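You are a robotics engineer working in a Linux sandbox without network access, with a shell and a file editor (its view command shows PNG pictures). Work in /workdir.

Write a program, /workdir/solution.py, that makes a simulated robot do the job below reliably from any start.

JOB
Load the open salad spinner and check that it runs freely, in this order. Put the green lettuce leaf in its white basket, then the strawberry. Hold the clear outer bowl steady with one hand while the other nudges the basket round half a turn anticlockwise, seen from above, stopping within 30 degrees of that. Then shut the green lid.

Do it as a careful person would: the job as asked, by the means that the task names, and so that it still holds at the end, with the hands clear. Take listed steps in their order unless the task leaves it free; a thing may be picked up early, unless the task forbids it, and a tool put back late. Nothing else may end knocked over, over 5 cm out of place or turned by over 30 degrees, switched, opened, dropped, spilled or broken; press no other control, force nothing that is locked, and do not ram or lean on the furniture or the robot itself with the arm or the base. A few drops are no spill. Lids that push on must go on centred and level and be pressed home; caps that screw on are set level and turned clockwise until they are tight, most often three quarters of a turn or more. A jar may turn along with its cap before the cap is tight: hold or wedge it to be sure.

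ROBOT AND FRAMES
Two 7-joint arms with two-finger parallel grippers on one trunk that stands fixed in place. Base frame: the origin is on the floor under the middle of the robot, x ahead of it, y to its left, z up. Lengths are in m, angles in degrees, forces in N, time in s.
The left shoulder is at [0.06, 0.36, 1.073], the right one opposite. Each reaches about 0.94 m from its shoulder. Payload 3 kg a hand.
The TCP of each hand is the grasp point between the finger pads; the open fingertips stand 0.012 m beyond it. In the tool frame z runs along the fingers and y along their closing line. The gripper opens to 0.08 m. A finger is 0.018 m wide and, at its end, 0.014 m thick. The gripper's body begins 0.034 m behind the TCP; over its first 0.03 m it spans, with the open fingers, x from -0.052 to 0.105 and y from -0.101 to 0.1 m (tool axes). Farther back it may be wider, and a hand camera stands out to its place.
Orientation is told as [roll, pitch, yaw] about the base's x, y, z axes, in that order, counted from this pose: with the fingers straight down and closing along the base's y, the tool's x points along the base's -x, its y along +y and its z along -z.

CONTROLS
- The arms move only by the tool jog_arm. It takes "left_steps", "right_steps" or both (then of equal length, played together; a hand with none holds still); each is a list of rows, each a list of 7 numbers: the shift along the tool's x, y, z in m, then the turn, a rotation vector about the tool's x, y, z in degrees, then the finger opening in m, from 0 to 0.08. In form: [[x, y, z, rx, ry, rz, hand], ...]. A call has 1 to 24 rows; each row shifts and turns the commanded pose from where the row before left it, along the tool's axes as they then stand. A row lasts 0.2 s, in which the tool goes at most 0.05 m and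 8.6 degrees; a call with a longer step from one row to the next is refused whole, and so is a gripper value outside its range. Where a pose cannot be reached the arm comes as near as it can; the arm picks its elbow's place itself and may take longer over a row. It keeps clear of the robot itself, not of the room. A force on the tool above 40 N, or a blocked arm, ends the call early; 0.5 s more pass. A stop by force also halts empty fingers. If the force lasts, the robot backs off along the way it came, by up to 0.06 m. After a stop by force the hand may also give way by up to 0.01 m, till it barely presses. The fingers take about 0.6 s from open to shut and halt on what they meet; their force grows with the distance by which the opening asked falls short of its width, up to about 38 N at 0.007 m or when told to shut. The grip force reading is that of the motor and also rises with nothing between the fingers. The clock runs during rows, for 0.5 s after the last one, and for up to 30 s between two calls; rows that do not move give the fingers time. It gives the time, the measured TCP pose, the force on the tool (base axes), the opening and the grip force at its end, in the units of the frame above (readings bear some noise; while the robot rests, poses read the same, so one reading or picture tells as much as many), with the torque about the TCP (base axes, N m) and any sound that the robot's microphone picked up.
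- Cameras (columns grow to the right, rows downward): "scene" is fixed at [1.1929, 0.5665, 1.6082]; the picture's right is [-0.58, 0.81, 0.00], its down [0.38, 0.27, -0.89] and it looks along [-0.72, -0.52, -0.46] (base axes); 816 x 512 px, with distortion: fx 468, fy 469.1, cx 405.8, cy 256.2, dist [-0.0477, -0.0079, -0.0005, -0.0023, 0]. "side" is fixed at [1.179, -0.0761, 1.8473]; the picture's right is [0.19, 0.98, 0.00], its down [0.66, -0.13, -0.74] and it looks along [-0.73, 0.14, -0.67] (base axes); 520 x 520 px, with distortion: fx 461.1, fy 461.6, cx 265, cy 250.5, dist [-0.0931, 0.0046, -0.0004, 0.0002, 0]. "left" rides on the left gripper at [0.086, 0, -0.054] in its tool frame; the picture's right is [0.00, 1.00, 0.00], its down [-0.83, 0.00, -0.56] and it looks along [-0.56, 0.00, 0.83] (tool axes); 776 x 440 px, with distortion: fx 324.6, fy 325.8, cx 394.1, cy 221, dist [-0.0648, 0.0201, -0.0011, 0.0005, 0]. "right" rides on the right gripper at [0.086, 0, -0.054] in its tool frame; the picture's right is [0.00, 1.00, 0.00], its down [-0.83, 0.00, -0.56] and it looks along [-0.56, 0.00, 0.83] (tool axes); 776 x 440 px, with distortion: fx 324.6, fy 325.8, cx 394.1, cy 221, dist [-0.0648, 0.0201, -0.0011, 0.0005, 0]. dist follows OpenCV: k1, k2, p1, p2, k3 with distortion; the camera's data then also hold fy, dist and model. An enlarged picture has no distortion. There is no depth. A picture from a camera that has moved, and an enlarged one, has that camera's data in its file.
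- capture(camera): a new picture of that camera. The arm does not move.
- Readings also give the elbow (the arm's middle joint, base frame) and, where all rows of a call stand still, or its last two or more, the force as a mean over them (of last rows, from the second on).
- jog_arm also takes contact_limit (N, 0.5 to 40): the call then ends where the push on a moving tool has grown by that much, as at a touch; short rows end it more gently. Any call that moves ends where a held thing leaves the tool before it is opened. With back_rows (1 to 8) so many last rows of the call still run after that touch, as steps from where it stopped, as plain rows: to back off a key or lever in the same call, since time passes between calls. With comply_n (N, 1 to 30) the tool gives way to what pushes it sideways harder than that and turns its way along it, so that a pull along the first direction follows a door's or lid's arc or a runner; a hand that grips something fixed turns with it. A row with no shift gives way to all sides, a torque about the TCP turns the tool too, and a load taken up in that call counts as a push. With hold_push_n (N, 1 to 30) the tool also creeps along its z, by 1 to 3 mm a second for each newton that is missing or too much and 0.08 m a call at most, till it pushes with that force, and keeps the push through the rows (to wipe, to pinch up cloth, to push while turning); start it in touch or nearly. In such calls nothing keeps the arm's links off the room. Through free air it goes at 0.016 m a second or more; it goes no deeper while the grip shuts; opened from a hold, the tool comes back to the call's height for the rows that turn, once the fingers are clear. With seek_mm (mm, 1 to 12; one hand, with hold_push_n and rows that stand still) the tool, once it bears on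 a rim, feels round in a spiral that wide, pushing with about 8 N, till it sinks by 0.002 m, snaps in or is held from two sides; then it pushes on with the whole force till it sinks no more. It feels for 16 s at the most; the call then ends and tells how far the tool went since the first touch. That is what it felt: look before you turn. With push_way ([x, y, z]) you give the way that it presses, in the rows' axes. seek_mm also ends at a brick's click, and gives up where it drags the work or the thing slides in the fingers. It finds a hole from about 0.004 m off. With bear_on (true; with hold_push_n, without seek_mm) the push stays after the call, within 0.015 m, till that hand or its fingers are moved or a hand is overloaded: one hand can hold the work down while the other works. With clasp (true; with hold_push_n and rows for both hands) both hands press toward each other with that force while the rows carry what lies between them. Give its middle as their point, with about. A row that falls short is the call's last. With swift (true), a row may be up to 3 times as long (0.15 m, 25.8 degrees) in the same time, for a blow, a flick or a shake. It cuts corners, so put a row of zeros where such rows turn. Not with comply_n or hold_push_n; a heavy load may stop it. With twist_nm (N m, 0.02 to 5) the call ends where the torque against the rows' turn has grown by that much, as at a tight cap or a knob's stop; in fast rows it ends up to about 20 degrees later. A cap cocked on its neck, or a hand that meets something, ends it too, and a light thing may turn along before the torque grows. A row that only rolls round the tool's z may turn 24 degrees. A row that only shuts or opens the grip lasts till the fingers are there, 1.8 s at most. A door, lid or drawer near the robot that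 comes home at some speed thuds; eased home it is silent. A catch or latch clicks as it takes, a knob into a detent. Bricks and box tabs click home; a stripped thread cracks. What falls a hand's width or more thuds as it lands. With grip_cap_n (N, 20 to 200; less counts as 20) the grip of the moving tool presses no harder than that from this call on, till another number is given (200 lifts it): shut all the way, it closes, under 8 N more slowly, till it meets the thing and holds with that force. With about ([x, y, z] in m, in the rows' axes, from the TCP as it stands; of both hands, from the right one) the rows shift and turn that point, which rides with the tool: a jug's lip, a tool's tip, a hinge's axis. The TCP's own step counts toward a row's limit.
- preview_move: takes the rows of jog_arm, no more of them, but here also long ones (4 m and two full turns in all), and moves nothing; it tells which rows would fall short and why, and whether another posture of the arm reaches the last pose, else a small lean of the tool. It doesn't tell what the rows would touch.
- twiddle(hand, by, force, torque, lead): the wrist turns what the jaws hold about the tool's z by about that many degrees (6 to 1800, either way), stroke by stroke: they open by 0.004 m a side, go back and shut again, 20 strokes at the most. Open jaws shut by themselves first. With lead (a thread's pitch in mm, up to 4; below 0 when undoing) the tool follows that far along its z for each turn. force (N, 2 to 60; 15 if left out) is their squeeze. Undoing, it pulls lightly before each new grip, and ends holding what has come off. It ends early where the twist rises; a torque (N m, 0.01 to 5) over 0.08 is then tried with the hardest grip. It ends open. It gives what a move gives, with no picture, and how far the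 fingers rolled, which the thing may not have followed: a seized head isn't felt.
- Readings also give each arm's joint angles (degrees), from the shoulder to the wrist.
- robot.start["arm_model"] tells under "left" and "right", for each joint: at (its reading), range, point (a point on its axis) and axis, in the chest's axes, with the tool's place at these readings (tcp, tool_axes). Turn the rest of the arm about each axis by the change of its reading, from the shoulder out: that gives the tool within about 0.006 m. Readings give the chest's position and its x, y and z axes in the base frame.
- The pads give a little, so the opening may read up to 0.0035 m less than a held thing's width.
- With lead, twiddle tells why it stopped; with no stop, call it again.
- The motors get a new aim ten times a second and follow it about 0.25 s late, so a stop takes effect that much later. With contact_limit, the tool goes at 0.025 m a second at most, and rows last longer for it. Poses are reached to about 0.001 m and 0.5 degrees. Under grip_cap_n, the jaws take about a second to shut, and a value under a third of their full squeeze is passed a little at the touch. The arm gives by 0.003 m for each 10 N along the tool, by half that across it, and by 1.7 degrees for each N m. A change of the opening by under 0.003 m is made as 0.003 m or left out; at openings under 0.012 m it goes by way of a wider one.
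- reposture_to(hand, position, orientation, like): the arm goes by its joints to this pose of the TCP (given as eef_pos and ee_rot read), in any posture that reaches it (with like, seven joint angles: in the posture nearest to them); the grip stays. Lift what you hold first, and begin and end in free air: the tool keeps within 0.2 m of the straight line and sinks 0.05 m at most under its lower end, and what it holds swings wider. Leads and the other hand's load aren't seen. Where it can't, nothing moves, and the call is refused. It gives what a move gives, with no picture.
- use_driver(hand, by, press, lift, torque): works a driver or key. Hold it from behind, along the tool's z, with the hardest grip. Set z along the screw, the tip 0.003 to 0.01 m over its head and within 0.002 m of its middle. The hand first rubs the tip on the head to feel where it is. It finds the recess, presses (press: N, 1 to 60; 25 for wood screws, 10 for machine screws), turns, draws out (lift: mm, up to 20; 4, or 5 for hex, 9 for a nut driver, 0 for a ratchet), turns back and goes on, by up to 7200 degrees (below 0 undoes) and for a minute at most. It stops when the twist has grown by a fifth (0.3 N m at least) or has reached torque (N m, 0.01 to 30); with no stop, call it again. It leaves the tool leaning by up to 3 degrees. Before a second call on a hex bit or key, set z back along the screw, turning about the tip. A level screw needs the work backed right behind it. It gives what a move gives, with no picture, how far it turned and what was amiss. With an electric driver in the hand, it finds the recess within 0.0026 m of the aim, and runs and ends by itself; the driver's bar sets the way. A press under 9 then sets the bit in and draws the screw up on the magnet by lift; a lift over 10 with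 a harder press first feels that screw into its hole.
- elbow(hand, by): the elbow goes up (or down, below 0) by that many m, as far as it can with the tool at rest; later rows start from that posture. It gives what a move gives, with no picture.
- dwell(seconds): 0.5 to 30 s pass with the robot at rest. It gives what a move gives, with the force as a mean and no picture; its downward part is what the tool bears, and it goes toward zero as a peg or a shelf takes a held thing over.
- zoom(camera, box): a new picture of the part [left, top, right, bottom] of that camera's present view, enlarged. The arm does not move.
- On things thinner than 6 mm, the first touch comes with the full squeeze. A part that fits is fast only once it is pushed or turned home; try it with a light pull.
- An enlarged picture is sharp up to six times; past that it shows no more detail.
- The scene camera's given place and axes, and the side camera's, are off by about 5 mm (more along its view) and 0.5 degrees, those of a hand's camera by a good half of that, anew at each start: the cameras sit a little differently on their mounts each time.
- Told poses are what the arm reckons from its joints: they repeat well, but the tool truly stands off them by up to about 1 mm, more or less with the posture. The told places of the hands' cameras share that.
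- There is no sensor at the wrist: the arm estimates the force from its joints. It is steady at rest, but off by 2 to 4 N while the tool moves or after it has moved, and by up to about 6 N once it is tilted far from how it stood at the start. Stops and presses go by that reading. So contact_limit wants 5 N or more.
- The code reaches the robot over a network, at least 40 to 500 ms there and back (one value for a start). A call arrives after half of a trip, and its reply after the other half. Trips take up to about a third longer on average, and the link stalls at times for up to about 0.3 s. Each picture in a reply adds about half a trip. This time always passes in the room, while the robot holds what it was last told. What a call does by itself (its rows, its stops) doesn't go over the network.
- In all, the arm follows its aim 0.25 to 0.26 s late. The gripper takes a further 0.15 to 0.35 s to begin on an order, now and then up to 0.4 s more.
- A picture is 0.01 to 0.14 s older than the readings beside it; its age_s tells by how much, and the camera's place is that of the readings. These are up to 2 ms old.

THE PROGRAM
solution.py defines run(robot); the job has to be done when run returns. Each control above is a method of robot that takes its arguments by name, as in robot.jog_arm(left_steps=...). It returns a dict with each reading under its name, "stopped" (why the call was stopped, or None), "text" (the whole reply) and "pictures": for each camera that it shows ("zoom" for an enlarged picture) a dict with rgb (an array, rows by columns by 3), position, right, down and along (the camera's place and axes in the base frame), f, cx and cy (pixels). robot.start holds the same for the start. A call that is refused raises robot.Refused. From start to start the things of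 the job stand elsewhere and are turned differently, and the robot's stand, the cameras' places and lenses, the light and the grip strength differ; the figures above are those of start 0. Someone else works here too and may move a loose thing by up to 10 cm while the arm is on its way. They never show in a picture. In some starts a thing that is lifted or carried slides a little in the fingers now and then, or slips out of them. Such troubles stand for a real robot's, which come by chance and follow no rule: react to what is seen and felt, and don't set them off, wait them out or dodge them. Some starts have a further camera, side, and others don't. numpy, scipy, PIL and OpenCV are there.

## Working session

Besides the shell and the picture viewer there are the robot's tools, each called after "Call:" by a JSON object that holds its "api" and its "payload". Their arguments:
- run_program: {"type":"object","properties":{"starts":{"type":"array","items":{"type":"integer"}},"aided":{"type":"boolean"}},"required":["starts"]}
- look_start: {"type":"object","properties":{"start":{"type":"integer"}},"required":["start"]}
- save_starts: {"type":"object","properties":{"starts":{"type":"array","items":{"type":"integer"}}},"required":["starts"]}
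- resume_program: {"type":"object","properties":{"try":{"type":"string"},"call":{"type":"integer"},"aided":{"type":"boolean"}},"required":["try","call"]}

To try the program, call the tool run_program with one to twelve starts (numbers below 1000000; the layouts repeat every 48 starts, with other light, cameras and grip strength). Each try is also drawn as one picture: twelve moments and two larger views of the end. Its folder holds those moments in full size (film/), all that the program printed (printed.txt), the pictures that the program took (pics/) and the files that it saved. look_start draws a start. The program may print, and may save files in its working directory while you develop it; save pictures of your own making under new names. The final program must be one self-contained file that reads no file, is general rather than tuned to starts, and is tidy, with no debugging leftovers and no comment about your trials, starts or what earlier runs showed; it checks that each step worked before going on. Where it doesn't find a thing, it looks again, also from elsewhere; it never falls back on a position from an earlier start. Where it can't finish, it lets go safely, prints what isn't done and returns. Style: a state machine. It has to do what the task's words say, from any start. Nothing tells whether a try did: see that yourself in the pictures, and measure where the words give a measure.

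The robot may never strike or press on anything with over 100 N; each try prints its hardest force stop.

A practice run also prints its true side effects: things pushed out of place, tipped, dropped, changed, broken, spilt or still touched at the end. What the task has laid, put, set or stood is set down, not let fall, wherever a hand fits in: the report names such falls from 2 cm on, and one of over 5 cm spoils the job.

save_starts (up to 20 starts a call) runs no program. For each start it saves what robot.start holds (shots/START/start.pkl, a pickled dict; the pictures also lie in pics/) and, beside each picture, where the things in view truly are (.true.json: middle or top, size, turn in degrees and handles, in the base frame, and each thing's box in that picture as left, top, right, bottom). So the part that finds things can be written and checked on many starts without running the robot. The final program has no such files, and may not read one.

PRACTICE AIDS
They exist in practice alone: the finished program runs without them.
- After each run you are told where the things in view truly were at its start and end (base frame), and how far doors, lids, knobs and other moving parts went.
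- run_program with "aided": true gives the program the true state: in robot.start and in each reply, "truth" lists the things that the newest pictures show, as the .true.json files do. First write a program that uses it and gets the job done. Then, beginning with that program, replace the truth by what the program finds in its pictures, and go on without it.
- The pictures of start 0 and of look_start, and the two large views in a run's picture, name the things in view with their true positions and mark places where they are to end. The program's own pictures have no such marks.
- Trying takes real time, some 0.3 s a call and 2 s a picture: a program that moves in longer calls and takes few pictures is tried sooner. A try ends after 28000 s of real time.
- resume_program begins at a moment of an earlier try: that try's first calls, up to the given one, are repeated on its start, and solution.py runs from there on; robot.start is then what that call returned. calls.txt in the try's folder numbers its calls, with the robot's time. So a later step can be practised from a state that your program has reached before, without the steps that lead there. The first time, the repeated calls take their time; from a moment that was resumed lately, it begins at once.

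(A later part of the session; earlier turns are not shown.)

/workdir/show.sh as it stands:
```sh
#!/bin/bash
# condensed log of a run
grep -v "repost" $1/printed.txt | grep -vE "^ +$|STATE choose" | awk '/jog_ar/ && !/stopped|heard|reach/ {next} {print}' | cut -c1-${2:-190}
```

Call:
{"api": "run_program", "payload": {"starts": [1,2,5,6], "aided": true}}

```text
start 1: the program ran to its end; ended at 418 s after 205 calls; force stops 0; side effects: none; picture: runs/032_start1/film.png
truly, at the start (base frame, m): lettuce leaf middle [0.637, -0.223, 0.904], turned -78.0 degrees; salad spinner basket top [0.706, 0.12, 0.916], turned -90.0 degrees; strawberry middle [0.541, 0.183, 0.914], turned -139.0 degrees; salad spinner middle [0.714, 0.12, 0.964], turned -90.0 degrees; salad spinner basket middle [0.706, 0.12, 0.947], turned to 0.0 degrees (shut 0.0, open 360.0); salad spinner lid middle [0.879, 0.12, 1.158], turned to 105.0 degrees (shut 0.0, open 105.0)
truly, at the end (base frame, m): lettuce leaf middle [0.683, 0.081, 0.92], turned -102.0 degrees; salad spinner basket top [0.705, 0.122, 0.916], turned 87.0 degrees; strawberry middle [0.735, 0.096, 0.93], turned 169.0 degrees; salad spinner middle [0.713, 0.122, 0.964], turned -90.0 degrees; salad spinner basket middle [0.705, 0.122, 0.947], turned to 177.2 degrees (shut 0.0, open 360.0); salad spinner lid middle [0.878, 0.122, 1.158], turned to 105.0 degrees (shut 0.0, open 105.0)
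truly, parts that move: salad spinner basket turns from 0 (shut) to 360 (open) degrees: 0 at the start, 0 to 1.2 on the way, 1.2 at the end; salad spinner lid turns from 0 (shut) to 105 (open) degrees: 105 at the start, 105 to 105 on the way, 105 at the end; salad spinner crank turns from 0 (shut) to 360 (open) degrees: 0 at the start, -0.2 to 0 on the way, -0.1 at the end; cutlery top drawer slides from 0 (shut) to 380 (open) mm: 0 at the start, 0 to 0 on the way, 0 at the end; cutlery second drawer slides from 0 (shut) to 380 (open) mm: 0 at the start, 0 to 0 on the way, 0 at the end; salad spinner basket turns from 0 (shut) to 360 (open) degrees: 1.2 at the start, 1.2 to 1.2 on the way, 1.2 at the end; salad spinner basket turns from 0 (shut) to 360 (open) degrees: 1.2 at the start, 1.2 to 177.3 on the way, 177.2 at the end; soda maker locking bolt slides from 0 (shut) to 22 (open) mm: 0 at the start, 0 to 0 on the way, 0 at the end
ATE give_up 413.5
       416.2 left repost at [0.3351 0.5034 1.4673] off [0.1 0.1 0.3] F [0.6 0.3 0.8] gap 0.0699/0.0700 0.0 N 
       418.1 left repost at [0.2374 0.6143 1.4667] off [-0.3  0.5 -0.5] F [0.7 0.6 0.5] gap 0.0699/0.0700 0.0 N 
Not done: shutting the lid.
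                                                                                                                                                                                                                                                                                                                                                                                                                                                                                                                                                                                                                                                                                                                                                                                                                                                                                                                                                                                                                                                                                                                                                                                                                                                                                                                                                                                                                                                                                                                                                                                                                                                                                                                                                                                                                                                                                                                                                                            
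STATES survey pick place inspect pick place recover survey seek hold nudge inspect shut recover survey shut recover survey shut recover survey shut recover survey shut recover survey shut recover survey shut recover survey shut recover survey shut recover survey shut recover survey shut recover survey shut give_up | troubles 13

start 2: the program ran to its end; ended at 468 s after 211 calls; force stops 0; side effects: none; picture: runs/032_start2/film.png
truly, at the start (base frame, m): lettuce leaf middle [0.543, -0.353, 0.904], turned -79.0 degrees; salad spinner basket top [0.653, 0.162, 0.916], turned 116.0 degrees; strawberry middle [0.583, 0.387, 0.914], turned 49.0 degrees; salad spinner middle [0.646, 0.159, 0.964], turned 116.0 degrees; salad spinner basket middle [0.653, 0.162, 0.947], turned to -0.0 degrees (shut 0.0, open 360.0); salad spinner lid middle [0.498, 0.086, 1.158], turned to 105.0 degrees (shut 0.0, open 105.0); salad spinner crank middle [0.466, 0.07, 1.103], turned to -0.0 degrees (shut 0.0, open 360.0)
truly, at the end (base frame, m): lettuce leaf middle [0.648, 0.2, 0.92], turned -104.0 degrees; salad spinner middle [0.642, 0.157, 0.964], turned 115.0 degrees; salad spinner basket middle [0.649, 0.16, 0.947], turned to 179.9 degrees (shut 0.0, open 360.0); salad spinner lid middle [0.651, 0.161, 1.029], turned to -0.0 degrees (shut 0.0, open 105.0)
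truly, parts that move: salad spinner basket turns from 0 (shut) to 360 (open) degrees: -0 at the start, -0.3 to 194.8 on the way, 194.8 at the end; salad spinner lid turns from 0 (shut) to 105 (open) degrees: 105 at the start, -0 to 105 on the way, -0 at the end; salad spinner crank turns from 0 (shut) to 360 (open) degrees: -0 at the start, -0 to -0 on the way, 0 at the end; cutlery top drawer slides from 0 (shut) to 380 (open) mm: 0 at the start, 0 to 0 on the way, 0 at the end; cutlery second drawer slides from 0 (shut) to 380 (open) mm: 0 at the start, 0 to 0 on the way, 0 at the end; salad spinner basket turns from 0 (shut) to 360 (open) degrees: -0.1 at the start, -0.1 to 194.7 on the way, 179.8 at the end; salad spinner basket turns from 0 (shut) to 360 (open) degrees: 180.2 at the start, 180.2 to 180.2 on the way, 180.2 at the end; soda maker locking bolt slides from 0 (shut) to 22 (open) mm: 0 at the start, 0 to 0 on the way, 0 at the end
.  21.  29.  58. -32. 108. -77.]
       462.4 left repost at [0.6531 0.1861 1.3108] off [-0.2 -0.3  0.5] F [ 0.2 -0.4 -1.1] gap 0.0578/0.0578 0.1 N 
    lid angle 0.0
STATE choose 462.4
STATE retire 462.4
       465.1 left repost at [0.5107 0.507  1.4079] off [-0.7  0.8 -0.3] F [ 0.2 -0.4 -0.6] gap 0.0578/0.0578 0.0 N 
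       467.8 left repost at [0.2386 0.614  1.4673] off [ 1.1 -0.1  0.1] F [-1.4 -0.9 -1.1] gap 0.0578/0.0578 0.0 N 
The job is done.
                                                                                                                                                                                                                                                                                                                                                                                                                                                                                                                                                                                                                                                                                                                                                                                                                                                                                                                                                                                                                                                                                                                                                                                                                                                                                                                                                                                                                                                                                                                                                                                                                                                                                                                                                                                                                                                                                                                                                                            
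STATES survey pick place inspect pick recover survey pick place inspect hold nudge inspect hold nudge inspect shut check_lid retire | troubles 1

start 5: the program ran to its end; ended at 302 s after 151 calls; force stops 0; side effects: none; picture: runs/032_start5/film.png
truly, at the start (base frame, m): lettuce leaf middle [0.535, -0.169, 0.904], turned -31.0 degrees; salad spinner basket top [0.633, 0.054, 0.916], turned -106.0 degrees; strawberry middle [0.805, 0.341, 0.914], turned 140.0 degrees; salad spinner middle [0.64, 0.052, 0.964], turned -106.0 degrees; salad spinner basket middle [0.633, 0.054, 0.947], turned to 0.0 degrees (shut 0.0, open 360.0); salad spinner lid middle [0.799, 0.006, 1.158], turned to 105.0 degrees (shut 0.0, open 105.0)
truly, at the end (base frame, m): lettuce leaf middle [0.629, 0.012, 0.92], turned -77.0 degrees; salad spinner middle [0.64, 0.05, 0.964], turned -106.0 degrees; salad spinner basket middle [0.633, 0.052, 0.947], turned to 175.8 degrees (shut 0.0, open 360.0); salad spinner lid middle [0.631, 0.052, 1.029], turned to -0.0 degrees (shut 0.0, open 105.0)
truly, parts that move: salad spinner basket turns from 0 (shut) to 360 (open) degrees: 0 at the start, 0 to 0 on the way, -0 at the end; salad spinner lid turns from 0 (shut) to 105 (open) degrees: 105 at the start, -0 to 105 on the way, -0 at the end; salad spinner crank turns from 0 (shut) to 360 (open) degrees: 0 at the start, 0 to 0.1 on the way, 0.1 at the end; basin cupboard left door turns from 0 (shut) to 102 (open) degrees: 0 at the start, 0 to 0 on the way, 0 at the end; cutlery top drawer slides from 0 (shut) to 380 (open) mm: 0 at the start, 0 to 0 on the way, 0 at the end; cutlery second drawer slides from 0 (shut) to 380 (open) mm: 0 at the start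, 0 to 0 on the way, 0 at the end; salad spinner basket turns from 0 (shut) to 360 (open) degrees: -0.1 at the start, -0.1 to 175.8 on the way, 175.8 at the end; salad spinner basket turns from 0 (shut) to 360 (open) degrees: -0.1 at the start, -0.1 to 145.8 on the way, 145.8 at the end
293.5
       295.9 left repost at [0.2374 0.6136 1.4667] off [-0.3 -0.2 -0.5] F [ 1.3 -0.2  0.3] gap 0.0149/0.0149 0.0 N 
       297.6 right repost at [ 0.6203 -0.296   1.3738] off [ 0.2 -1.1  0.4] F [1.  1.3 0.9] gap 0.0619/0.0619 0.0 N 
       300.0 right repost at [ 0.4665 -0.5352  1.4283] off [ 1.1  0.3 -1. ] F [0.6 1.9 1. ] gap 0.0619/0.0619 0.1 N 
       301.9 right repost at [ 0.2389 -0.6133  1.4669] off [ 0.7  0.7 -0.3] F [-0.9  2.3 -1. ] gap 0.0619/0.0619 0.0 N 
The job is done.
                                                                                                                                                                                                                                                                                                                                                                                                                                                                                                                                                                                                                                                                                                                                                                                                                                                                                                                                                                                                                                                                                                                                                                                                                                                                                                                                                                                                                                                                                                                                                                                                                                                                                   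                                                                                                                                                                                                                                                                                         
STATES survey pick place inspect pick place inspect hold nudge inspect shut check_lid retire | troubles 0

start 6: the program ran to its end; ended at 361 s after 195 calls; force stops 0; side effects: none; picture: runs/032_start6/film.png
truly, at the start (base frame, m): lettuce leaf middle [0.746, -0.283, 0.904], turned -88.0 degrees; salad spinner basket top [0.623, -0.04, 0.916], turned 171.0 degrees; strawberry middle [0.536, 0.235, 0.914], turned -175.0 degrees; salad spinner middle [0.622, -0.047, 0.964], turned 171.0 degrees; salad spinner basket middle [0.623, -0.04, 0.947], turned to 0.0 degrees (shut 0.0, open 360.0); salad spinner lid middle [0.597, -0.211, 1.158], turned to 105.0 degrees (shut 0.0, open 105.0); salad spinner crank middle [0.592, -0.246, 1.103], turned to -0.0 degrees (shut 0.0, open 360.0)
truly, at the end (base frame, m): lettuce leaf middle [0.647, -0.023, 0.92], turned 28.0 degrees; strawberry middle [0.588, -0.061, 0.93], turned -28.0 degrees; salad spinner middle [0.623, -0.044, 0.964], turned 171.0 degrees; salad spinner basket middle [0.624, -0.036, 0.947], turned to 181.4 degrees (shut 0.0, open 360.0); salad spinner lid middle [0.624, -0.034, 1.029], turned to -0.0 degrees (shut 0.0, open 105.0); food dehydrator heat dial middle [0.11, 0.866, 1.137], turned to 0.0 degrees (shut 0.0, open 180.0)
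truly, parts that move: salad spinner basket turns from 0 (shut) to 360 (open) degrees: 0 at the start, 0 to 0 on the way, -0 at the end; salad spinner lid turns from 0 (shut) to 105 (open) degrees: 105 at the start, -0 to 105 on the way, -0 at the end; salad spinner crank turns from 0 (shut) to 360 (open) degrees: -0 at the start, -0 to 0.1 on the way, 0.1 at the end; food dehydrator heat dial turns from 0 (shut) to 180 (open) degrees: 0 at the start, 0 to 0 on the way, 0 at the end; bottle capper ram slides from -2 (shut) to 54 (open) mm: -0 at the start, -0 to -0 on the way, -0 at the end; citrus press ram slides from -2 (shut) to 64 (open) mm: -0 at the start, -0 to -0 on the way, -0 at the end; cutlery top drawer slides from 0 (shut) to 380 (open) mm: 0 at the start, 0 to 0 on the way, 0 at the end; salad spinner basket turns from 0 (shut) to 360 (open) degrees: -0 at the start, -0 to -0 on the way, -0 at the end
p 0.0619/0.0619 0.1 N 
    lid angle 0.0
STATE choose 355.0
STATE retire 355.0
       357.0 right repost at [ 0.6223 -0.3598  1.3952] off [-0.1 -0.4 -0. ] F [-2.1  1.   2.9] gap 0.0619/0.0619 0.2 N 
       359.6 right repost at [ 0.4502 -0.5632  1.4426] off [ 0.8  0.4 -0.5] F [-0.6  0.5  2.1] gap 0.0619/0.0619 0.0 N 
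       361.4 right repost at [ 0.2388 -0.6135  1.4672] off [0.6 0.5 0.1] F [-0.2  0.9  0.6] gap 0.0619/0.0619 0.1 N 
The job is done.
                                                                                                                                                                                                                                                                                                                                                                                                                                                                                                                                                                                                                                                                                                                                                                                                                                                                                                                                                                                                                                                                                                                                                                                                                                                                                                                                                                                                                                                                                                                                                                                                                                                                                                                                                                                                                                                                                                                                                                            
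STATES survey pick recover survey pick recover survey pick place inspect pick place inspect hold nudge inspect shut check_lid retire | troubles 2
```

```bash
cd /workdir; ./show.sh runs/032_start1 200 | head -110
```

```text
        truth leaf ([0.637, -0.223, 0.904], -78.0, 0) | strawberry ([0.541, 0.183, 0.914], -139.0, 0) | spinner ([0.714, 0.12, 0.964], -90.0, 0) | basket 0.0 | lid 105.0
STATE survey 0.0
    spinner score 2.74
    spinner [0.7043 0.1157] 0.8 ERR [-1.7 -4.3] 0.8
    food lettuce leaf [ 0.647  -0.2228] 9 w 3.84 eyes 4 ERR [10.   0.2] -3
    food strawberry [0.5386 0.183 ] 0 w 4.44 eyes 4 ERR [-2.4 -0. ] 0
STATE pick 0.0
    plan grasping right cost 0.65 fault 0.0000 [-0.042 -0.12   0.    -0.001  0.006 -0.005  0.006] [ 17.   6.  -4. 121.  -1.  46.   7.]
    plan placing right cost 1.40 fault 0.0004 [ 3.028  0.116 -0.365  0.004  0.001  0.957] [  31.   45.    9.   52.    5.   64. -139.]
    food lettuce leaf [ 0.652  -0.2204] 12 w 0.87 eyes 1 ERR [15.   2.6] -0
    plan grasping right cost 0.66 fault 0.0000 [-0.042 -0.12   0.    -0.001  0.006 -0.005  0.006] [ 12.   7.   1. 120.  -1.  46.   4.]
    food lettuce leaf [ 0.651  -0.2207] 10 w 0.81 eyes 1 ERR [14.   2.3] -2
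STATE place 56.4
        truth leaf ([0.721, 0.152, 1.108], 89.0, 25)
    ring score 0.33
    spinner [0.7041 0.1207] 0.8 ERR [-1.9  0.7] 0.8
    plan placing right cost 1.06 fault 0.0002 [ 3.028  0.116 -0.365  0.004  0.001  0.957] [  31.   46.   11.   50.    3.   65. -138.]
        truth leaf ([0.721, 0.157, 0.952], 89.0, 25)
STATE inspect 78.2
    plan looking right cost 0.55 fault 0.0000 [0.197 0.089 3.325 0.419] [  34.   35.   10.   53.  -22.   69. -146.]
        truth leaf ([0.723, 0.159, 0.92], 85.0, 0)
    ring score 0.84
    spinner [0.7038 0.1212] 0.8 ERR [-2.2  1.2] 0.8
    lid score 0.30
    spinner [0.7038 0.1212] -0.3 ERR [-2.2  1.2] -0.3
    contents ['1.10', '0.00'] turned 0 true -0.0
STATE pick 80.4
    plan grasping left cost 0.62 fault 0.0000 [-0.442 -0.186 -0.018  0.     0.001  0.003  0.   ] [-13. -14.  31. 141.  14.  41. -17.]
    plan placing left cost 1.35 fault 0.0004 [ 0.573  0.096 -0.292  0.002  0.003  0.959] [-9. 27. 34. 90. -0. 57. 54.]
    food strawberry [0.5406 0.1824] 0 w 0.96 eyes 1 ERR [-0.4 -0.6] 0
    plan grasping left cost 0.30 fault 0.0000 [-0.442 -0.186 -0.018  0.     0.001  0.003  0.   ] [-12. -13.  31. 141.  14.  41. -16.]
    food strawberry [0.5396 0.1824] 0 w 0.95 eyes 1 ERR [-1.4 -0.6] 0
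STATE place 140.8
place: the strawberry has slipped out
STATE recover 152.4
        truth leaf ([0.725, 0.162, 0.92], 82.0, 0) | strawberry ([0.675, 0.143, 0.93], -7.0, 48) | basket 1.2
STATE survey 152.4
    spinner score 1.99
    spinner [0.7046 0.1198] 2.6 ERR [-1.4 -0.2] 2.6
STATE seek 152.4
    plan looking left cost 0.61 fault 0.0002 [-1.44   0.061  1.885  0.311] [-16.  12.  32. 102.  24.  52. 110.]
    ring score 0.69
    spinner [0.7049 0.1209] 2.6 ERR [-1.1  0.9] 2.6
    lid score 0.16
    spinner [0.7049 0.1209] 0.4 ERR [-1.1  0.9] 0.4
    contents ['1.13', '0.56'] turned 0 true 1.2
STATE hold 160.6
    plan nudging right cost 0.65 fault 0.0000 [-1.87  -3.109  0.02   0.011] [ 11.  32.  32.  76. -17.  75. -17.]
    plan holding left cost 0.30 fault 0.0000 [ 1.993 -0.213  0.026] [-17.  11.  26. 104.   7.  63.  20.]
    plan nudging left cost 0.49 fault 0.0000 [ 1.992 -3.145  0.026  0.009] [-16.  19.  32.  95.  -9.  70. -63.]
    plan holding right cost 0.56 fault 0.0000 [-1.82   0.279  0.027] [-1. 28. 35. 85. -7. 65. 48.]
    ring score 0.58
    spinner [0.7046 0.121 ] 0.4 ERR [-1.4  1. ] 0.4
    plan holding left cost 0.06 fault 0.0000 [ 1.993 -0.213  0.026] [-22.  11.  31. 104.   6.  63.  21.]
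        truth strawberry ([0.674, 0.144, 0.93], -7.0, 48) | spinner ([0.713, 0.121, 0.964], -90.0, 0)
    ring score 0.28
    spinner [0.7032 0.1199] 0.4 ERR [-1.8 -1.1] 0.8
STATE nudge 177.6
    plan nudging right cost 0.26 fault 0.0000 [-1.87  -3.109  0.02   0.011] [ 11.  32.  31.  76. -17.  75. -17.]
       194.5 right jog_ar at [0.6486 0.0325 1.0258] off [ 0.3 -0.2  3.9] F [-0.5 -2.6  0.4] gap 0.0000/0.0000 16.7 N stopped in row 11 (right hand): the force on the tool changed by as much as was ask
        truth leaf ([0.702, 0.168, 0.92], 111.0, 0) | strawberry ([0.667, 0.127, 0.93], 23.0, 48) | spinner ([0.713, 0.122, 0.964], -90.0, 0) | basket 30.3
    contents ['0.66', '0.17'] turned 26 true 30.3
        truth leaf ([0.679, 0.16, 0.92], 141.0, 0) | strawberry ([0.669, 0.107, 0.93], 52.0, 48) | basket 60.0
    contents ['0.59', '0.44'] turned 57 true 60.0
        truth leaf ([0.664, 0.142, 0.92], 170.0, 0) | strawberry ([0.681, 0.091, 0.93], 82.0, 48) | basket 89.4
    contents ['0.58', '0.64'] turned 90 true 89.4
        truth leaf ([0.659, 0.119, 0.92], -160.0, 0) | strawberry ([0.699, 0.084, 0.93], 111.0, 48) | basket 118.7
    contents ['0.69', '0.94'] turned 117 true 118.7
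        truth leaf ([0.666, 0.097, 0.92], -131.0, 0) | strawberry ([0.718, 0.085, 0.93], 140.0, 48) | basket 148.0
    contents ['0.79', '1.15'] turned 147 true 148.0
        truth leaf ([0.683, 0.081, 0.92], -102.0, 0) | strawberry ([0.735, 0.096, 0.93], 169.0, 48) | basket 177.2
    contents ['0.84', '1.27'] turned 179 true 177.2
STATE inspect 251.5
    plan looking right cost 0.62 fault 0.0000 [-0.372  0.073  2.965  0.28 ] [  22.   36.   30.   72.  -47.   63. -108.]
    ring score 0.78
    spinner [0.7038 0.1229] 0.4 ERR [-1.2  0.9] 0.4
    lid score 0.00
    spinner [0.7038 0.1229] 0.4 ERR [-1.2  0.9] 0.4
    contents ['1.13', '0.49'] turned 176 true 177.2
STATE shut 258.9
    plan shutting left cost 4.45 fault 0.0006 [ 0.095  0.624  3.549 -0.36   1.622  0.096] [  14.   26.    6.   78. -131.   34.  -49.]
    plan shutting right cost 5.19 fault 0.0606 [ 0.107 -0.465  3.579 -0.576  0.85  -0.103] [ 42.  75. -80.  19. -11.  16.  83.]
shut: it found no way there; nothing moved
STATE recover 274.7
STATE survey 274.7
    spinner score 1.08
    spinner [0.7078 0.1276] 0.4 ERR [2.8 5.6] 0.4
STATE shut 274.7
    plan shutting left cost 3.64 fault 0.0006 [0.071 0.928 3.469 0.046 1.47  0.039] [   8.   25.   12.   77. -131.   28.  -53.]
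    plan shutting right cost 6.07 fault 0.0624 [ 0.043 -0.921  3.407 -0.147 -0.395 -0.185] [ 41.  72. -66.  19.   5.  15.  56.]
shut: it found no way there; nothing moved
STATE recover 285.7
STATE survey 285.7
    spinner score 1.14
    spinner [0.7081 0.1276] 0.7 ERR [3.1 5.6] 0.7
STATE shut 285.7
    plan shutting left cost 1.90 fault 0.0006 [ 0.     0.174  3.313 -0.03   1.471  0.009] [   6.   25.   13.   76. -114.   20.  -69.]
    plan shutting right cost 3.09 fault 0.0603 [ 0.     1.     3.508 -0.34   0.09   0.07 ] [  44.   77.  -89.   19.    5.   19. -105.]
shut: it found no way there; nothing moved
STATE recover 296.8
STATE survey 296.8
    spinner score 1.13
    spinner [0.7078 0.1276] 0.8 ERR [2.8 5.6] 0.8
STATE shut 296.8
    plan shutting left cost 1.90 fault 0.0006 [0.    0.643 3.362 0.04  1.505 0.003] [  -1.   26.   23.   77. -123.   24.  -64.]
    plan shutting right cost 7.62 fault 0.0600 [ 0.364 -0.966  3.573 -0.134  0.092 -0.052] [ 44.  76. -85.  19. -10.  20.  86.]
shut: it found no way there; nothing moved
STATE recover 307.8
STATE survey 307.8
    spinner score 1.13
```

```bash
cd /workdir && awk '/STATE pick 80.4/,/STATE survey 152.4/' runs/032_start1/printed.txt | cut -c1-200; echo; awk '/STATE shut 258.9/,/STATE shut 285.7/' runs/032_start1/printed.txt | cut -c1-200; grep -n -i "refus\|no way" runs/032_start1/calls.txt | head -5 | cut -c1-400
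```

```text
STATE pick 80.4
    plan grasping left cost 0.62 fault 0.0000 [-0.442 -0.186 -0.018  0.     0.001  0.003  0.   ] [-13. -14.  31. 141.  14.  41. -17.]
    plan placing left cost 1.35 fault 0.0004 [ 0.573  0.096 -0.292  0.002  0.003  0.959] [-9. 27. 34. 90. -0. 57. 54.]
        86.8 right repost at [ 0.7164 -0.29    1.3547] off [ 0.3  1.1 -0.1] F [ 0.3  0.2 -1.1] gap 0.0551/0.0549 0.0 N 
        89.2 right repost at [ 0.5083 -0.5674  1.4306] off [ 0.3  0.4 -0. ] F [ 0.7  1.3 -1. ] gap 0.0551/0.0549 0.1 N 
        91.6 right repost at [ 0.2382 -0.6131  1.4666] off [ 0.5  0.9 -0.6] F [ 0.8 -0.3 -0.8] gap 0.0551/0.0549 0.1 N 
        93.5 left jog_ar at [0.2377 0.6138 1.4671] off [-0.  -0.  -0.1] F [-0.2  2.1  0.5] gap 0.0589/0.0590 0.1 N 
        95.6 left repost at [0.5202 0.4728 1.2635] off [-0.2 -0.7 -0.1] F [-0.2  2.3 -0.8] gap 0.0589/0.0590 0.1 N 
        97.8 left repost at [0.5198 0.1973 1.0292] off [-0.6  0.2 -0.6] F [ 0.7  1.3 -0.2] gap 0.0589/0.0590 0.1 N 
    food strawberry [0.5406 0.1824] 0 w 0.96 eyes 1 ERR [-0.4 -0.6] 0
    plan grasping left cost 0.30 fault 0.0000 [-0.442 -0.186 -0.018  0.     0.001  0.003  0.   ] [-12. -13.  31. 141.  14.  41. -16.]
       102.7 left jog_ar at [0.5343 0.1859 0.9565] off [ 0.  -0.3  0.1] F [1.1 1.7 0.2] gap 0.0589/0.0590 0.0 N 
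    food strawberry [0.5396 0.1824] 0 w 0.95 eyes 1 ERR [-1.4 -0.6] 0
       106.0 left jog_ar at [0.5397 0.1832 0.9194] off [-0.1  0.4 -0.1] F [-0.2  0.2  0.8] gap 0.0589/0.0590 0.1 N 
       107.9 left jog_ar at [0.5403 0.1826 0.9195] off [ 0.5 -0.2  0. ] F [0.2 1.4 0.6] gap 0.0409/0.0410 0.0 N 
       109.5 left jog_ar at [0.5403 0.1825 0.9195] off [ 0.5 -0.3  0. ] F [-0.1  1.6  0.5] gap 0.0380/0.0383 0.1 N 
       111.2 left jog_ar at [0.5403 0.1826 0.9195] off [ 0.5 -0.2  0. ] F [0.1 1.3 0.6] gap 0.0351/0.0354 0.1 N 
       113.0 left jog_ar at [0.5403 0.1826 0.9195] off [ 0.5 -0.2  0. ] F [0.1 1.5 0.7] gap 0.0400/0.0400 0.1 N 
       114.5 left jog_ar at [0.5403 0.1826 0.9195] off [ 0.5 -0.2  0. ] F [0.  1.4 0.5] gap 0.0371/0.0374 0.0 N 
       116.1 left jog_ar at [0.5403 0.1826 0.9195] off [ 0.5 -0.2  0. ] F [0.  1.7 0.8] gap 0.0339/0.0345 0.1 N 
       117.9 left jog_ar at [0.5403 0.1826 0.9195] off [ 0.5 -0.2  0. ] F [-0.2  1.5  0.6] gap 0.0389/0.0390 0.1 N 
       119.5 left jog_ar at [0.5403 0.1826 0.9195] off [ 0.5 -0.2  0. ] F [-0.1  1.5  0.8] gap 0.0360/0.0363 0.0 N 
       121.0 left jog_ar at [0.5403 0.1826 0.9195] off [ 0.5 -0.2  0. ] F [0.1 1.4 0.6] gap 0.0331/0.0334 0.0 N 
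       123.0 left jog_ar at [0.5403 0.1825 0.9195] off [ 0.5 -0.3  0. ] F [-0.1  1.5  0.7] gap 0.0380/0.0380 0.0 N 
       124.6 left jog_ar at [0.5403 0.1825 0.9195] off [ 0.5 -0.3  0. ] F [-0.1  1.4  0.6] gap 0.0351/0.0354 0.0 N 
       126.1 left jog_ar at [0.5403 0.1826 0.9195] off [ 0.5 -0.2  0. ] F [0.  1.4 0.6] gap 0.0319/0.0325 0.1 N 
       128.0 left jog_ar at [0.5403 0.1825 0.9195] off [ 0.5 -0.3  0. ] F [0.  1.4 0.7] gap 0.0371/0.0370 0.1 N 
       129.5 left jog_ar at [0.5403 0.1825 0.9195] off [ 0.5 -0.3  0. ] F [-0.1  1.4  0.6] gap 0.0339/0.0345 0.0 N 
       131.0 left jog_ar at [0.5403 0.1826 0.9195] off [ 0.5 -0.2  0. ] F [0.  1.5 0.4] gap 0.0310/0.0313 0.1 N 
       133.0 left jog_ar at [0.5403 0.1826 0.9195] off [ 0.5 -0.2  0. ] F [-0.2  1.4  0.5] gap 0.0360/0.0360 0.0 N 
       134.6 left jog_ar at [0.5403 0.1826 0.9195] off [ 0.5 -0.2  0. ] F [-0.2  1.3  0.7] gap 0.0331/0.0334 0.0 N 
       136.2 left jog_ar at [0.5403 0.1826 0.9195] off [ 0.5 -0.2  0. ] F [0.  1.3 0.8] gap 0.0302/0.0305 0.9 N 
       139.2 left jog_ar at [0.5226 0.1959 1.0294] off [ 0.2 -0.6 -0.4] F [ 1.3  2.6 -0.2] gap 0.0302/0.0305 0.2 N 
       140.8 left jog_ar at [0.522  0.1967 1.0295] off [-0.4  0.2 -0.3] F [1.  1.7 0.1] gap 0.0302/0.0305 0.6 N 
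STATE place 140.8
       142.9 left repost at [0.6208 0.1254 1.0668] off [ 0.1 -0.3  0.1] F [ 0.7  1.2 -0.8] gap 0.0299/0.0305 0.1 N  heard: thud
       144.5 left jog_ar at [0.6207 0.1257 1.0669] off [-0.   0.   0.2] F [ 0.9  1.3 -0.8] gap 0.0299/0.0305 0.0 N 
       146.0 left jog_ar at [0.6207 0.1257 1.0669] off [-0.   0.   0.2] F [ 0.9  1.3 -0.6] gap 0.0299/0.0305 0.1 N 
       147.7 left jog_ar at [0.6207 0.1257 1.0669] off [-0.   0.   0.2] F [ 0.8  1.3 -0.7] gap 0.0270/0.0273 0.0 N 
       149.3 left jog_ar at [0.6207 0.1257 1.0669] off [-0.   0.   0.2] F [ 0.8  1.  -0.6] gap 0.0241/0.0244 0.1 N 
       150.9 left jog_ar at [0.6207 0.1257 1.0669] off [-0.   0.   0.2] F [ 0.8  1.  -0.8] gap 0.0209/0.0215 0.1 N 
       152.4 left jog_ar at [0.6207 0.1257 1.0669] off [-0.   0.   0.2] F [ 0.9  1.2 -0.5] gap 0.0180/0.0183 0.1 N 
place: the strawberry has slipped out
STATE recover 152.4
        truth leaf ([0.725, 0.162, 0.92], 82.0, 0) | strawberry ([0.675, 0.143, 0.93], -7.0, 48) | basket 1.2
STATE survey 152.4

STATE shut 258.9
    plan shutting left cost 4.45 fault 0.0006 [ 0.095  0.624  3.549 -0.36   1.622  0.096] [  14.   26.    6.   78. -131.   34.  -49.]
    plan shutting right cost 5.19 fault 0.0606 [ 0.107 -0.465  3.579 -0.576  0.85  -0.103] [ 42.  75. -80.  19. -11.  16.  83.]
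       268.1 right repost at [ 0.7257 -0.2983  1.2585] off [-0.2 -1.6  0.3] F [-0.7  1.1  0.3] gap 0.0000/0.0000 16.1 N 
       270.3 right repost at [ 0.5161 -0.5786  1.385 ] off [-0.1 -0.2  0.4] F [-0.3 -0.6 -1. ] gap 0.0000/0.0000 16.3 N 
       272.5 right repost at [ 0.2371 -0.6138  1.4676] off [-0.6  0.2  0.4] F [ 0.7  0.5 -0.3] gap 0.0000/0.0000 17.0 N 
       274.7 left jog_ar at [0.2378 0.6139 1.4675] off [0.1 0.1 0.3] F [-0.6  2.6  0.9] gap 0.0699/0.0700 0.1 N 
shut: it found no way there; nothing moved
STATE recover 274.7
STATE survey 274.7
    spinner score 1.08
    spinner [0.7078 0.1276] 0.4 ERR [2.8 5.6] 0.4
STATE choose 274.7
STATE shut 274.7
    plan shutting left cost 3.64 fault 0.0006 [0.071 0.928 3.469 0.046 1.47  0.039] [   8.   25.   12.   77. -131.   28.  -53.]
    plan shutting right cost 6.07 fault 0.0624 [ 0.043 -0.921  3.407 -0.147 -0.395 -0.185] [ 41.  72. -66.  19.   5.  15.  56.]
       285.7 left jog_ar at [0.2378 0.6139 1.4675] off [0.1 0.1 0.3] F [-0.5  2.5  0.8] gap 0.0699/0.0700 0.0 N 
shut: it found no way there; nothing moved
STATE recover 285.7
STATE survey 285.7
    spinner score 1.14
    spinner [0.7081 0.1276] 0.7 ERR [3.1 5.6] 0.7
STATE choose 285.7
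STATE shut 285.7
```

```bash
cd /workdir && ./show.sh runs/032_start2 170 | grep -v "score" | head -120
```

```text
        truth leaf ([0.543, -0.353, 0.904], -79.0, 0) | strawberry ([0.583, 0.387, 0.914], 49.0, 0) | spinner ([0.646, 0.159, 0.964], 116.0, 0) | basket -0.0 | lid 105.0
STATE survey 0.0
    spinner [0.6503 0.1621] -153.9 ERR [-2.7  0.1] -0.3
    food lettuce leaf [ 0.5509 -0.3533] 9 w 4.05 eyes 4 ERR [ 7.9 -0.3] -2
    food strawberry [0.582  0.3865] 0 w 4.06 eyes 4 ERR [-1.  -0.5] 0
STATE pick 0.0
    plan grasping right cost 0.46 fault 0.0000 [ 0.008 -0.081  0.    -0.    -0.004 -0.003  0.   ] [  3.  -9.  -2. 138.   0.  47.  -9.]
    plan placing right cost 8.16 fault 0.0000 [ 2.221 -0.698 -0.037 -0.04   0.02   1.016] [  8.  57.  51.  45.  -1.  86. -87.]
    plan grasping left cost 2.93 fault 0.0005 [-3.3    0.62   0.    -0.001 -0.001  0.002  0.001] [  64.   52.    2.   55.  -39.   62. -100.]
    plan placing left cost 1.91 fault 0.0005 [-0.581  0.232 -0.34   0.009 -0.     0.961] [-29.  45.  71.  76. -21.  98.   7.]
    food lettuce leaf [ 0.5548 -0.349 ] 11 w 0.83 eyes 1 ERR [11.8  4. ] 0
    plan grasping left cost 2.65 fault 0.0006 [-3.321  0.623  0.    -0.     0.003  0.004  0.002] [  65.   54.   -0.   52.  -36.   63. -100.]
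    food lettuce leaf [ 0.5528 -0.3494] 11 w 0.83 eyes 1 ERR [9.8 3.6] -0
STATE place 67.0
        truth leaf ([0.651, 0.123, 1.105], 72.0, 28)
    spinner [0.6517 0.1633] -153.9 ERR [-1.3  1.3] -0.3
    plan placing left cost 1.41 fault 0.0002 [-0.581  0.232 -0.34   0.009 -0.     0.961] [-28.  43.  68.  76. -19.  98.   6.]
        truth leaf ([0.652, 0.125, 0.953], 72.0, 28)
STATE inspect 91.1
    plan looking left cost 0.56 fault 0.0000 [-2.62   0.076  0.616  0.28 ] [-28.  44.  59.  71. -10.  99.  63.]
        truth leaf ([0.654, 0.122, 0.92], 77.0, 0)
    spinner [0.6521 0.1623] -153.9 ERR [-0.9  0.3] -0.3
    spinner [0.6521 0.1623] -153.9 ERR [-0.9  0.3] -0.3
    contents ['1.09', '0.00'] turned 0 true -0.0
STATE pick 93.8
    plan grasping left cost 0.42 fault 0.0000 [ 0.937  0.123 -0.004  0.    -0.002 -0.003  0.003] [-34.   3.  29. 121.   4.  61.  46.]
    plan placing left cost 1.54 fault 0.0001 [ 1.151  0.147  0.297 -0.001 -0.002  0.96 ] [-37.  47.  78.  86. -33.  98. 106.]
    food strawberry [0.5834 0.3873] 0 w 0.88 eyes 1 ERR [0.4 0.3] 0
    plan grasping left cost 0.13 fault 0.0000 [ 0.937  0.123 -0.004  0.    -0.002 -0.003  0.003] [-37.   4.  31. 121.   4.  61.  46.]
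    food strawberry [0.5828 0.3872] 0 w 0.98 eyes 1 ERR [-0.2  0.2] 0
pick: the strawberry has slipped out
STATE recover 139.2
        truth strawberry ([0.583, 0.387, 0.914], 50.0, 0)
STATE survey 139.2
    spinner [0.6515 0.1633] -152.9 ERR [-1.5  1.3] 0.7
    food strawberry [0.5837 0.387 ] 0 w 3.29 eyes 3 ERR [ 0.7 -0. ] 0
STATE pick 139.2
    plan grasping left cost 0.14 fault 0.0000 [ 0.86   0.102 -0.004  0.    -0.006 -0.     0.   ] [-33.   3.  28. 121.   3.  61.  42.]
    plan placing left cost 1.61 fault 0.0000 [ 1.089  0.127  0.294 -0.001 -0.002  0.96 ] [-38.  53.  84.  85. -41. 102. 107.]
    food strawberry [0.5836 0.3868] 0 w 0.92 eyes 1 ERR [ 0.6 -0.2] 0
    plan grasping left cost 0.14 fault 0.0000 [ 0.86   0.102 -0.004  0.    -0.006 -0.     0.   ] [-34.   3.  29. 121.   3.  61.  43.]
    food strawberry [0.5831 0.3863] 0 w 0.99 eyes 1 ERR [ 0.1 -0.7] 0
STATE place 177.2
        truth strawberry ([0.626, 0.175, 1.069], 61.0, 17)
    spinner [0.6534 0.1634] -152.9 ERR [0.4 1.4] 0.7
    plan placing left cost 1.26 fault 0.0000 [ 1.089  0.127  0.294 -0.001 -0.002  0.96 ] [-38.  53.  83.  85. -41. 102. 106.]
        truth strawberry ([0.628, 0.175, 0.955], 61.0, 17)
STATE inspect 194.5
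    plan looking left cost 0.55 fault 0.0000 [-2.027  0.084  1.023  0.354] [-43.  50.  85.  76. -20.  94.  94.]
        truth strawberry ([0.623, 0.177, 0.93], 60.0, 0)
    spinner [0.6524 0.1617] -152.9 ERR [-0.6 -0.3] 0.7
    spinner [0.6524 0.1617] -153.7 ERR [-0.6 -0.3] -0.1
    contents ['1.08', '0.74'] turned 0 true -0.0
STATE hold 197.6
    plan nudging right cost 5.86 fault 0.0319 [-3.221 -1.665 -0.312 -0.147] [ 73.  54. -63.  56.  65.  98. -37.]
    plan holding left cost 5.71 fault 0.0099 [-1.862 -0.389  0.611] [ -5.  35.   7.  66.  14. 112.  11.]
    plan nudging left cost 0.45 fault 0.0000 [ 1.293 -2.842 -0.008  0.022] [-45.  48.  80.  87. -47.  86. -68.]
    plan holding right cost 4.03 fault 0.0000 [ 0.882 -0.622 -0.519] [ -10.   85.  111.   59.  -63.  109. -104.]
    spinner [0.6517 0.1628] -153.7 ERR [-1.3  0.8] -0.1
    plan holding right cost 3.38 fault 0.0000 [ 0.882 -0.622 -0.519] [ -11.   82.  106.   59.  -58.  107. -105.]
    spinner [0.6435 0.1683] -153.7 ERR [-9.5  6.3] -0.1
STATE nudge 235.7
    plan nudging left cost 0.24 fault 0.0000 [ 1.293 -2.842 -0.008  0.022] [-48.  48.  83.  90. -48.  86. -67.]
       253.1 left jog_ar at [0.696  0.2553 1.0258] off [0.3 0.5 3.9] F [1.3 0.6 0.9] gap 0.0000/0.0000 33.8 N stopped in row 11 (left hand): the force on the tool changed
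        truth leaf ([0.673, 0.126, 0.92], 106.0, 0) | strawberry ([0.62, 0.16, 0.93], 89.0, 0) | spinner ([0.646, 0.158, 0.964], 116.0, 0) | basket 29.1
    contents ['0.00', '0.00'] turned 30 true 29.1
        truth leaf ([0.688, 0.141, 0.92], 134.0, 0) | strawberry ([0.624, 0.144, 0.93], 118.0, 0) | basket 57.5
    contents ['0.01', '0.00'] turned 60 true 57.5
        truth leaf ([0.693, 0.16, 0.92], 163.0, 0) | strawberry ([0.636, 0.133, 0.93], 147.0, 0) | spinner ([0.646, 0.159, 0.964], 116.0, 0) | basket 86.5
    contents ['0.00', '0.00'] turned 90 true 86.5
        truth leaf ([0.689, 0.18, 0.92], -168.0, 0) | strawberry ([0.653, 0.128, 0.93], 176.0, 0) | spinner ([0.646, 0.158, 0.964], 116.0, 0) | basket 115.8
    contents ['0.05', '0.00'] turned 118 true 115.8
        truth leaf ([0.676, 0.195, 0.92], -139.0, 0) | strawberry ([0.669, 0.132, 0.93], -155.0, 0) | basket 144.9
    contents ['0.15', '0.00'] turned 137 true 144.9
        truth leaf ([0.657, 0.202, 0.92], -110.0, 0) | strawberry ([0.681, 0.144, 0.93], -126.0, 0) | basket 173.9
    contents ['0.20', '0.00'] turned 158 true 173.9
        truth leaf ([0.642, 0.201, 0.92], -89.0, 0) | strawberry ([0.686, 0.155, 0.93], -105.0, 0) | basket 194.7
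    contents ['0.36', '0.00'] turned 187 true 194.7
STATE inspect 318.4
    plan looking left cost 0.69 fault 0.0000 [-2.27   0.079  0.93   0.28 ] [-45.  42.  73.  87. -11.  85.  80.]
    spinner [0.6525 0.1617] -153.7 ERR [-0.5 -0.3] -0.1
    spinner [0.6525 0.1617] -154.3 ERR [-0.5 -0.3] -0.7
    contents ['1.12', '0.76'] turned 195 true 194.7
STATE hold 332.2
    plan nudging right cost 8.41 fault 0.0048 [-1.944 -1.235  0.349 -0.611] [ -22.   88.  106.   86.  -57.   81. -103.]
    plan holding left cost 0.57 fault 0.0000 [-1.824 -0.825  0.05 ] [-74.  43.  94. 109. -33.  72.  40.]
    plan nudging left cost 0.48 fault 0.0000 [ 1.489 -2.835  0.006  0.033] [-50.  54.  89.  91. -53.  90. -53.]
    plan holding right cost 2.44 fault 0.0005 [ 1.364 -0.337 -0.185] [   5.   72.   94.   36.  -66.  109. -145.]
    spinner [0.6522 0.1617] -154.3 ERR [-0.8 -0.3] -0.7
    plan holding right cost 1.82 fault 0.0004 [ 1.364 -0.337 -0.185] [   4.   70.   88.   36.  -60.  107. -145.]
        truth basket 194.8
    spinner [0.6508 0.1622] -154.3 ERR [-2.2  0.2] -0.7
STATE nudge 363.0
    plan nudging left cost 0.28 fault 0.0000 [ 1.489 -2.835  0.006  0.033] [-51.  51.  87.  92. -50.  88. -54.]
       378.5 left jog_ar at [0.6857 0.2573 1.0259] off [0.4 0.  3.9] F [ 0.6 -0.4 -0.2] gap 0.0000/0.0000 33.3 N stopped in row 11 (left hand): the force on the tool chan
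        truth leaf ([0.653, 0.202, 0.92], -104.0, 0) | strawberry ([0.683, 0.146, 0.93], -120.0, 0) | spinner ([0.647, 0.158, 0.964], 116.0, 0) | basket 179.8
    contents ['0.97', '0.19'] turned 179 true 179.8
STATE inspect 392.9
    plan looking left cost 0.68 fault 0.0000 [-0.55   0.094  2.586  0.419] [ -70.   43.  109.  107.  -48.   62. -164.]
    spinner [0.6548 0.1613] -154.3 ERR [1.8 0.3] -0.3
    spinner [0.6548 0.1613] -154.6 ERR [1.8 0.3] -0.6
    contents ['1.09', '0.67'] turned 180 true 179.8
STATE shut 406.5
    plan shutting left cost 1.78 fault 0.0000 [ 0.     0.369  0.933  0.01  -0.029  0.013] [ 11. -28.  34. 116. -32.  70.  75.]
    plan shutting right cost 8.35 fault 0.0006 [ 0.545 -0.835  0.892  0.09  -0.215  0.02 ] [  55.  -22.   -3.  122.  -36.   36. -134.]
    spinner [0.6548 0.1613] -155.0 ERR [1.8 0.3] -1.0
    plan shutting left cost 1.16 fault 0.0000 [ 0.     0.369  0.933  0.01  -0.029  0.013] [ 10. -29.  34. 117. -31.  69.  75.]
        truth leaf ([0.652, 0.201, 0.92], -104.0, 0) | strawberry ([0.682, 0.146, 0.93], -121.0, 0) | spinner ([0.646, 0.158, 0.964], 115.0, 0) | basket 180.2
        truth leaf ([0.651, 0.201, 0.921], -104.0, 0) | strawberry ([0.682, 0.145, 0.931], -121.0, 0) | spinner ([0.645, 0.157, 0.964], 115.0, 0) | lid 12.9
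       451.6 left jog_ar at [0.7811 0.2198 1.026 ] off [-0.6 -0.6  3. ] F [ 1.   0.1 -2.6] gap 0.0458/0.0480 0.3 N stopped in row 19 (left hand): the held thing left the 
        truth leaf ([0.648, 0.2, 0.92], -104.0, 0) | strawberry ([0.679, 0.144, 0.93], -121.0, 0) | spinner ([0.642, 0.157, 0.964], 115.0, 0) | basket 179.9 | lid 1.9
       453.9 left jog_ar at [0.7811 0.2197 1.0259] off [ 0.  -0.1 -0.1] F [ 1.  -0.2 -1. ] gap 0.0578/0.0578 0.0 N  heard: thud
STATE check_lid 455.6
        truth lid -0.0
    plan looking left cost 0.53 fault 0.0000 [ 1.483  0.229 -1.751  0.376] [  4.  21.  29.  58. -32. 108. -77.]
    lid angle 0.0
STATE retire 462.4
The job is done.
STATES survey pick place inspect pick recover survey pick place inspect hold nudge inspect hold nudge inspect shut check_lid retire | troubles 1
```

```bash
cd /workdir && cat > grips.sh <<'EOF'
#!/bin/bash
# gripper history round each food pick: gap:force
for r in "$@"; do echo "== $r"; awk '/^STATE (pick|place)/{if($2=="pick")printf "\n"; printf "[%s] ",$2; on=1; next} /^STATE/{on=0} /slipped|moved|between/{printf "<%s> ",$0} on && /gap/{for(i=1;i<=NF;i++) if($i=="gap"){split($(i+1),a,"/"); if(a[1]<0.05 && ($(i+2)>=0.25 || last)){printf "%s%.1f:%s%s ", ($3=="repost"?"r":""), a[1]*1000,$(i+2), ($0~/heard/?"(thud)":""); last=1} else last=0}}' $r/printed.txt; echo; done
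EOF
chmod +x grips.sh; ./grips.sh runs/032_start*; ./show.sh runs/032_start6 170 | grep -v "score" | head -48
```

```text
== runs/032_start1

[pick] 43.5:0.7 48.4:0.1 45.5:0.0 42.9:0.9 42.9:1.3 [place] r42.9:0.7 r42.9:1.1 r42.9:1.4 42.9:1.3 
[pick] 30.2:0.9 30.2:0.2 30.2:0.6 [place] r29.9:0.1(thud) 29.9:0.0 29.9:0.1 27.0:0.0 24.1:0.1 20.9:0.1 18.0:0.1 <place: the strawberry has slipped out> <shut: it found no way there; nothing moved> <shut: it found no way there; nothing moved> <shut: it found no way there; nothing moved> <shut: it found no way there; nothing moved> <shut: it found no way there; nothing moved> <shut: it found no way there; nothing moved> <shut: it found no way there; nothing moved> <shut: it found no way there; nothing moved> <shut: it found no way there; nothing moved> <shut: it found no way there; nothing moved> <shut: it found no way there; nothing moved> 
== runs/032_start2

[pick] 42.6:0.9 42.6:0.9 [place] r42.6:0.2 42.6:0.7 r42.6:0.8 r42.6:0.8 r42.6:0.9 42.6:0.1 
[pick] 33.7:0.9 33.5:0.1 33.5:0.0 33.5:0.0 30.5:0.0 27.4:0.1 24.5:0.0 21.6:0.1 18.5:0.0 15.5:0.1 <pick: the strawberry has slipped out> 
[pick] 33.9:0.8 39.9:0.0 37.0:0.0 34.0:0.7 39.1:0.1 36.0:0.1 33.3:0.9 33.3:1.1 [place] r33.3:1.5 r33.3:1.4 r33.3:1.2 33.3:1.2 45.4:0.1 45.4:0.1 
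== runs/032_start5

[pick] 43.2:0.8 48.2:0.1 45.4:0.0 42.7:1.5 42.7:0.8 [place] r42.7:1.6 r42.7:1.5 42.7:1.2 
[pick] 30.2:0.6 35.3:0.0 32.4:0.0 29.8:0.7 33.6:0.0 30.7:0.1 28.6:2.8 28.6:3.4 [place] r28.6:3.1 r28.6:3.3 28.6:3.3 40.6:0.1 40.6:0.1 
== runs/032_start6

[pick] 
[pick] <pick: the lettuce leaf has been moved> 
[pick] 41.3:1.1 41.3:1.2 [place] r41.3:0.8 r41.3:1.5 r41.3:2.0 r41.3:1.6 r41.3:1.2 r41.3:1.8 41.3:1.6 
[pick] 33.0:0.6 38.0:0.2 35.0:0.0 32.4:1.2 32.4:0.8 [place] r32.4:1.4 r32.4:1.1 32.4:1.1 44.4:0.1 44.4:0.0 
        truth leaf ([0.746, -0.283, 0.904], -88.0, 0) | strawberry ([0.536, 0.235, 0.914], -175.0, 0) | spinner ([0.622, -0.047, 0.964], 171.0, 0) | basket 0.0 | lid 105.
STATE survey 0.0
    spinner [ 0.6181 -0.0398] -99.3 ERR [-4.9  0.2] -0.7
    food lettuce leaf [ 0.7498 -0.2795] -24 w 1.24 eyes 2 ERR [3.8 3.5] -26
    food strawberry [0.5347 0.2384] 0 w 3.84 eyes 4 ERR [-1.3  3.4] 0
STATE pick 0.0
    plan grasping right cost 7.61 fault 0.0003 [-0.279  0.252  0.    -0.001  0.    -0.028  0.015] [-41.  85. 104.  69. -76. 109.  72.]
    plan placing right cost 1.59 fault 0.0004 [ 2.597  0.183  0.367 -0.006 -0.001  0.957] [  29.   21.    6.   83.  -20.   92. -110.]
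    plan grasping left cost 12.87 fault 0.0598 [-3.092  1.064  0.    -0.008  0.049  0.066  0.025] [  72.   69.  -45.   56.   -5.   14. -125.]
    food lettuce leaf [ 0.7587 -0.2828] 2 w 0.84 eyes 1 ERR [12.7  0.2] -0
    plan grasping right cost 5.49 fault 0.0159 [-0.339  0.03   0.    -0.001  0.013 -0.022  0.006] [-45.  82. 102.  82. -82. 104.  56.]
pick: the right hand has no room for it
STATE recover 24.2
STATE survey 24.2
    spinner [ 0.6184 -0.0345] -98.2 ERR [-4.6  5.5] 0.3
    spinner [ 0.6161 -0.0409] -99.4 ERR [-6.9 -0.9] -0.8
    food lettuce leaf [ 0.7588 -0.2825] 2 w 1.31 eyes 2 ERR [12.8  0.5] -0
    food strawberry [0.5335 0.2362] 0 w 3.22 eyes 3 ERR [-2.5  1.2] 0
STATE pick 39.9
    plan grasping right cost 8.78 fault 0.0003 [-2.762  0.591  0.    -0.     0.026  0.013  0.015] [ -69.   71.   88.  113.  -87.   49. -156.]
    plan placing right cost 1.82 fault 0.0005 [ 2.792  0.157  0.305  0.004 -0.002  0.96 ] [  24.   17.   12.   90.  -20.   84. -119.]
    plan grasping left cost 10.54 fault 0.0723 [ 2.986  1.087  0.    -0.004 -0.021  0.031  0.046] [  73.   83.  -59.   44.    3.   28. -110.]
    food lettuce leaf [ 0.7561 -0.2818] 2 w 0.88 eyes 1 ERR [10.1  1.2] -0
    plan grasping right cost 8.18 fault 0.0006 [-2.756  0.582  0.     0.     0.022  0.021  0.012] [ -70.   66.   85.  113.  -81.   45. -158.]
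        truth leaf ([0.729, -0.231, 0.904], -87.0, 0)
    food lettuce leaf [ 0.7463 -0.229 ] -7 w 0.58 eyes 1 ERR [17.3  2. ] -10
pick: the lettuce leaf has been moved
STATE recover 65.5
STATE survey 69.0
    spinner [ 0.6184 -0.0347] -97.6 ERR [-4.6  5.3] 1.0
    spinner [ 0.6158 -0.041 ] -99.4 ERR [-7.2 -1. ] -0.8
    food lettuce leaf [ 0.7398 -0.2285] 5 w 2.02 eyes 2 ERR [10.8  2.5] 2
    food strawberry [0.5334 0.2364] 0 w 3.25 eyes 3 ERR [-2.6  1.4] 0
STATE pick 83.6
    plan grasping right cost 19.16 fault 0.0005 [-2.45   0.914  0.     0.005 -0.031  0.031  0.038] [ -70.   67.   68.  120.  -70.    8. -190.]
    plan placing right cost 1.83 fault 0.0004 [ 2.76   0.136  0.292 -0.006 -0.002  0.959] [  34.   18.   -1.   87.  -16.   84. -121.]
    plan grasping left cost 11.05 fault 0.0307 [ 3.198  1.016  0.    -0.008 -0.022 -0.031  0.   ] [ 101.   84.  -77.   83.   35.   32. -123.]
    food lettuce leaf [ 0.7419 -0.2277] 5 w 0.82 eyes 1 ERR [12.9  3.3] 2
    plan grasping right cost 18.45 fault 0.0000 [-2.45   0.914  0.     0.005 -0.031  0.031  0.038] [ -70.   67.   68.  120.  -68.    8. -191.]
    food lettuce leaf [ 0.7419 -0.2291] 4 w 0.84 eyes 1 ERR [12.9  1.9] 1
       139.3 right jog_ar at [ 0.7437 -0.2303  0.9159] off [-0.2 -0.3  0.2] F [-3.2 -0.5  0.9] gap 0.0413/0.0413 1.1 N stopped in row 3 (right hand): the held thing left 
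STATE place 141.9
        truth leaf ([0.601, -0.059, 1.108], -133.0, 47)
    spinner [ 0.6245 -0.0396] -99.4 ERR [1.5 0.4] -0.8
    plan placing right cost 1.22 fault 0.0010 [ 2.76   0.136  0.292 -0.006 -0.002  0.959] [  32.   20.    1.   85.  -16.   85. -121.]
        truth leaf ([0.609, -0.057, 0.955], -133.0, 47)
STATE inspect 164.9
    plan looking right cost 0.53 fault 0.0000 [-0.614  0.083  2.477  0.42 ] [ 34.  11.   5.  84. -30.  80. -99.]
```

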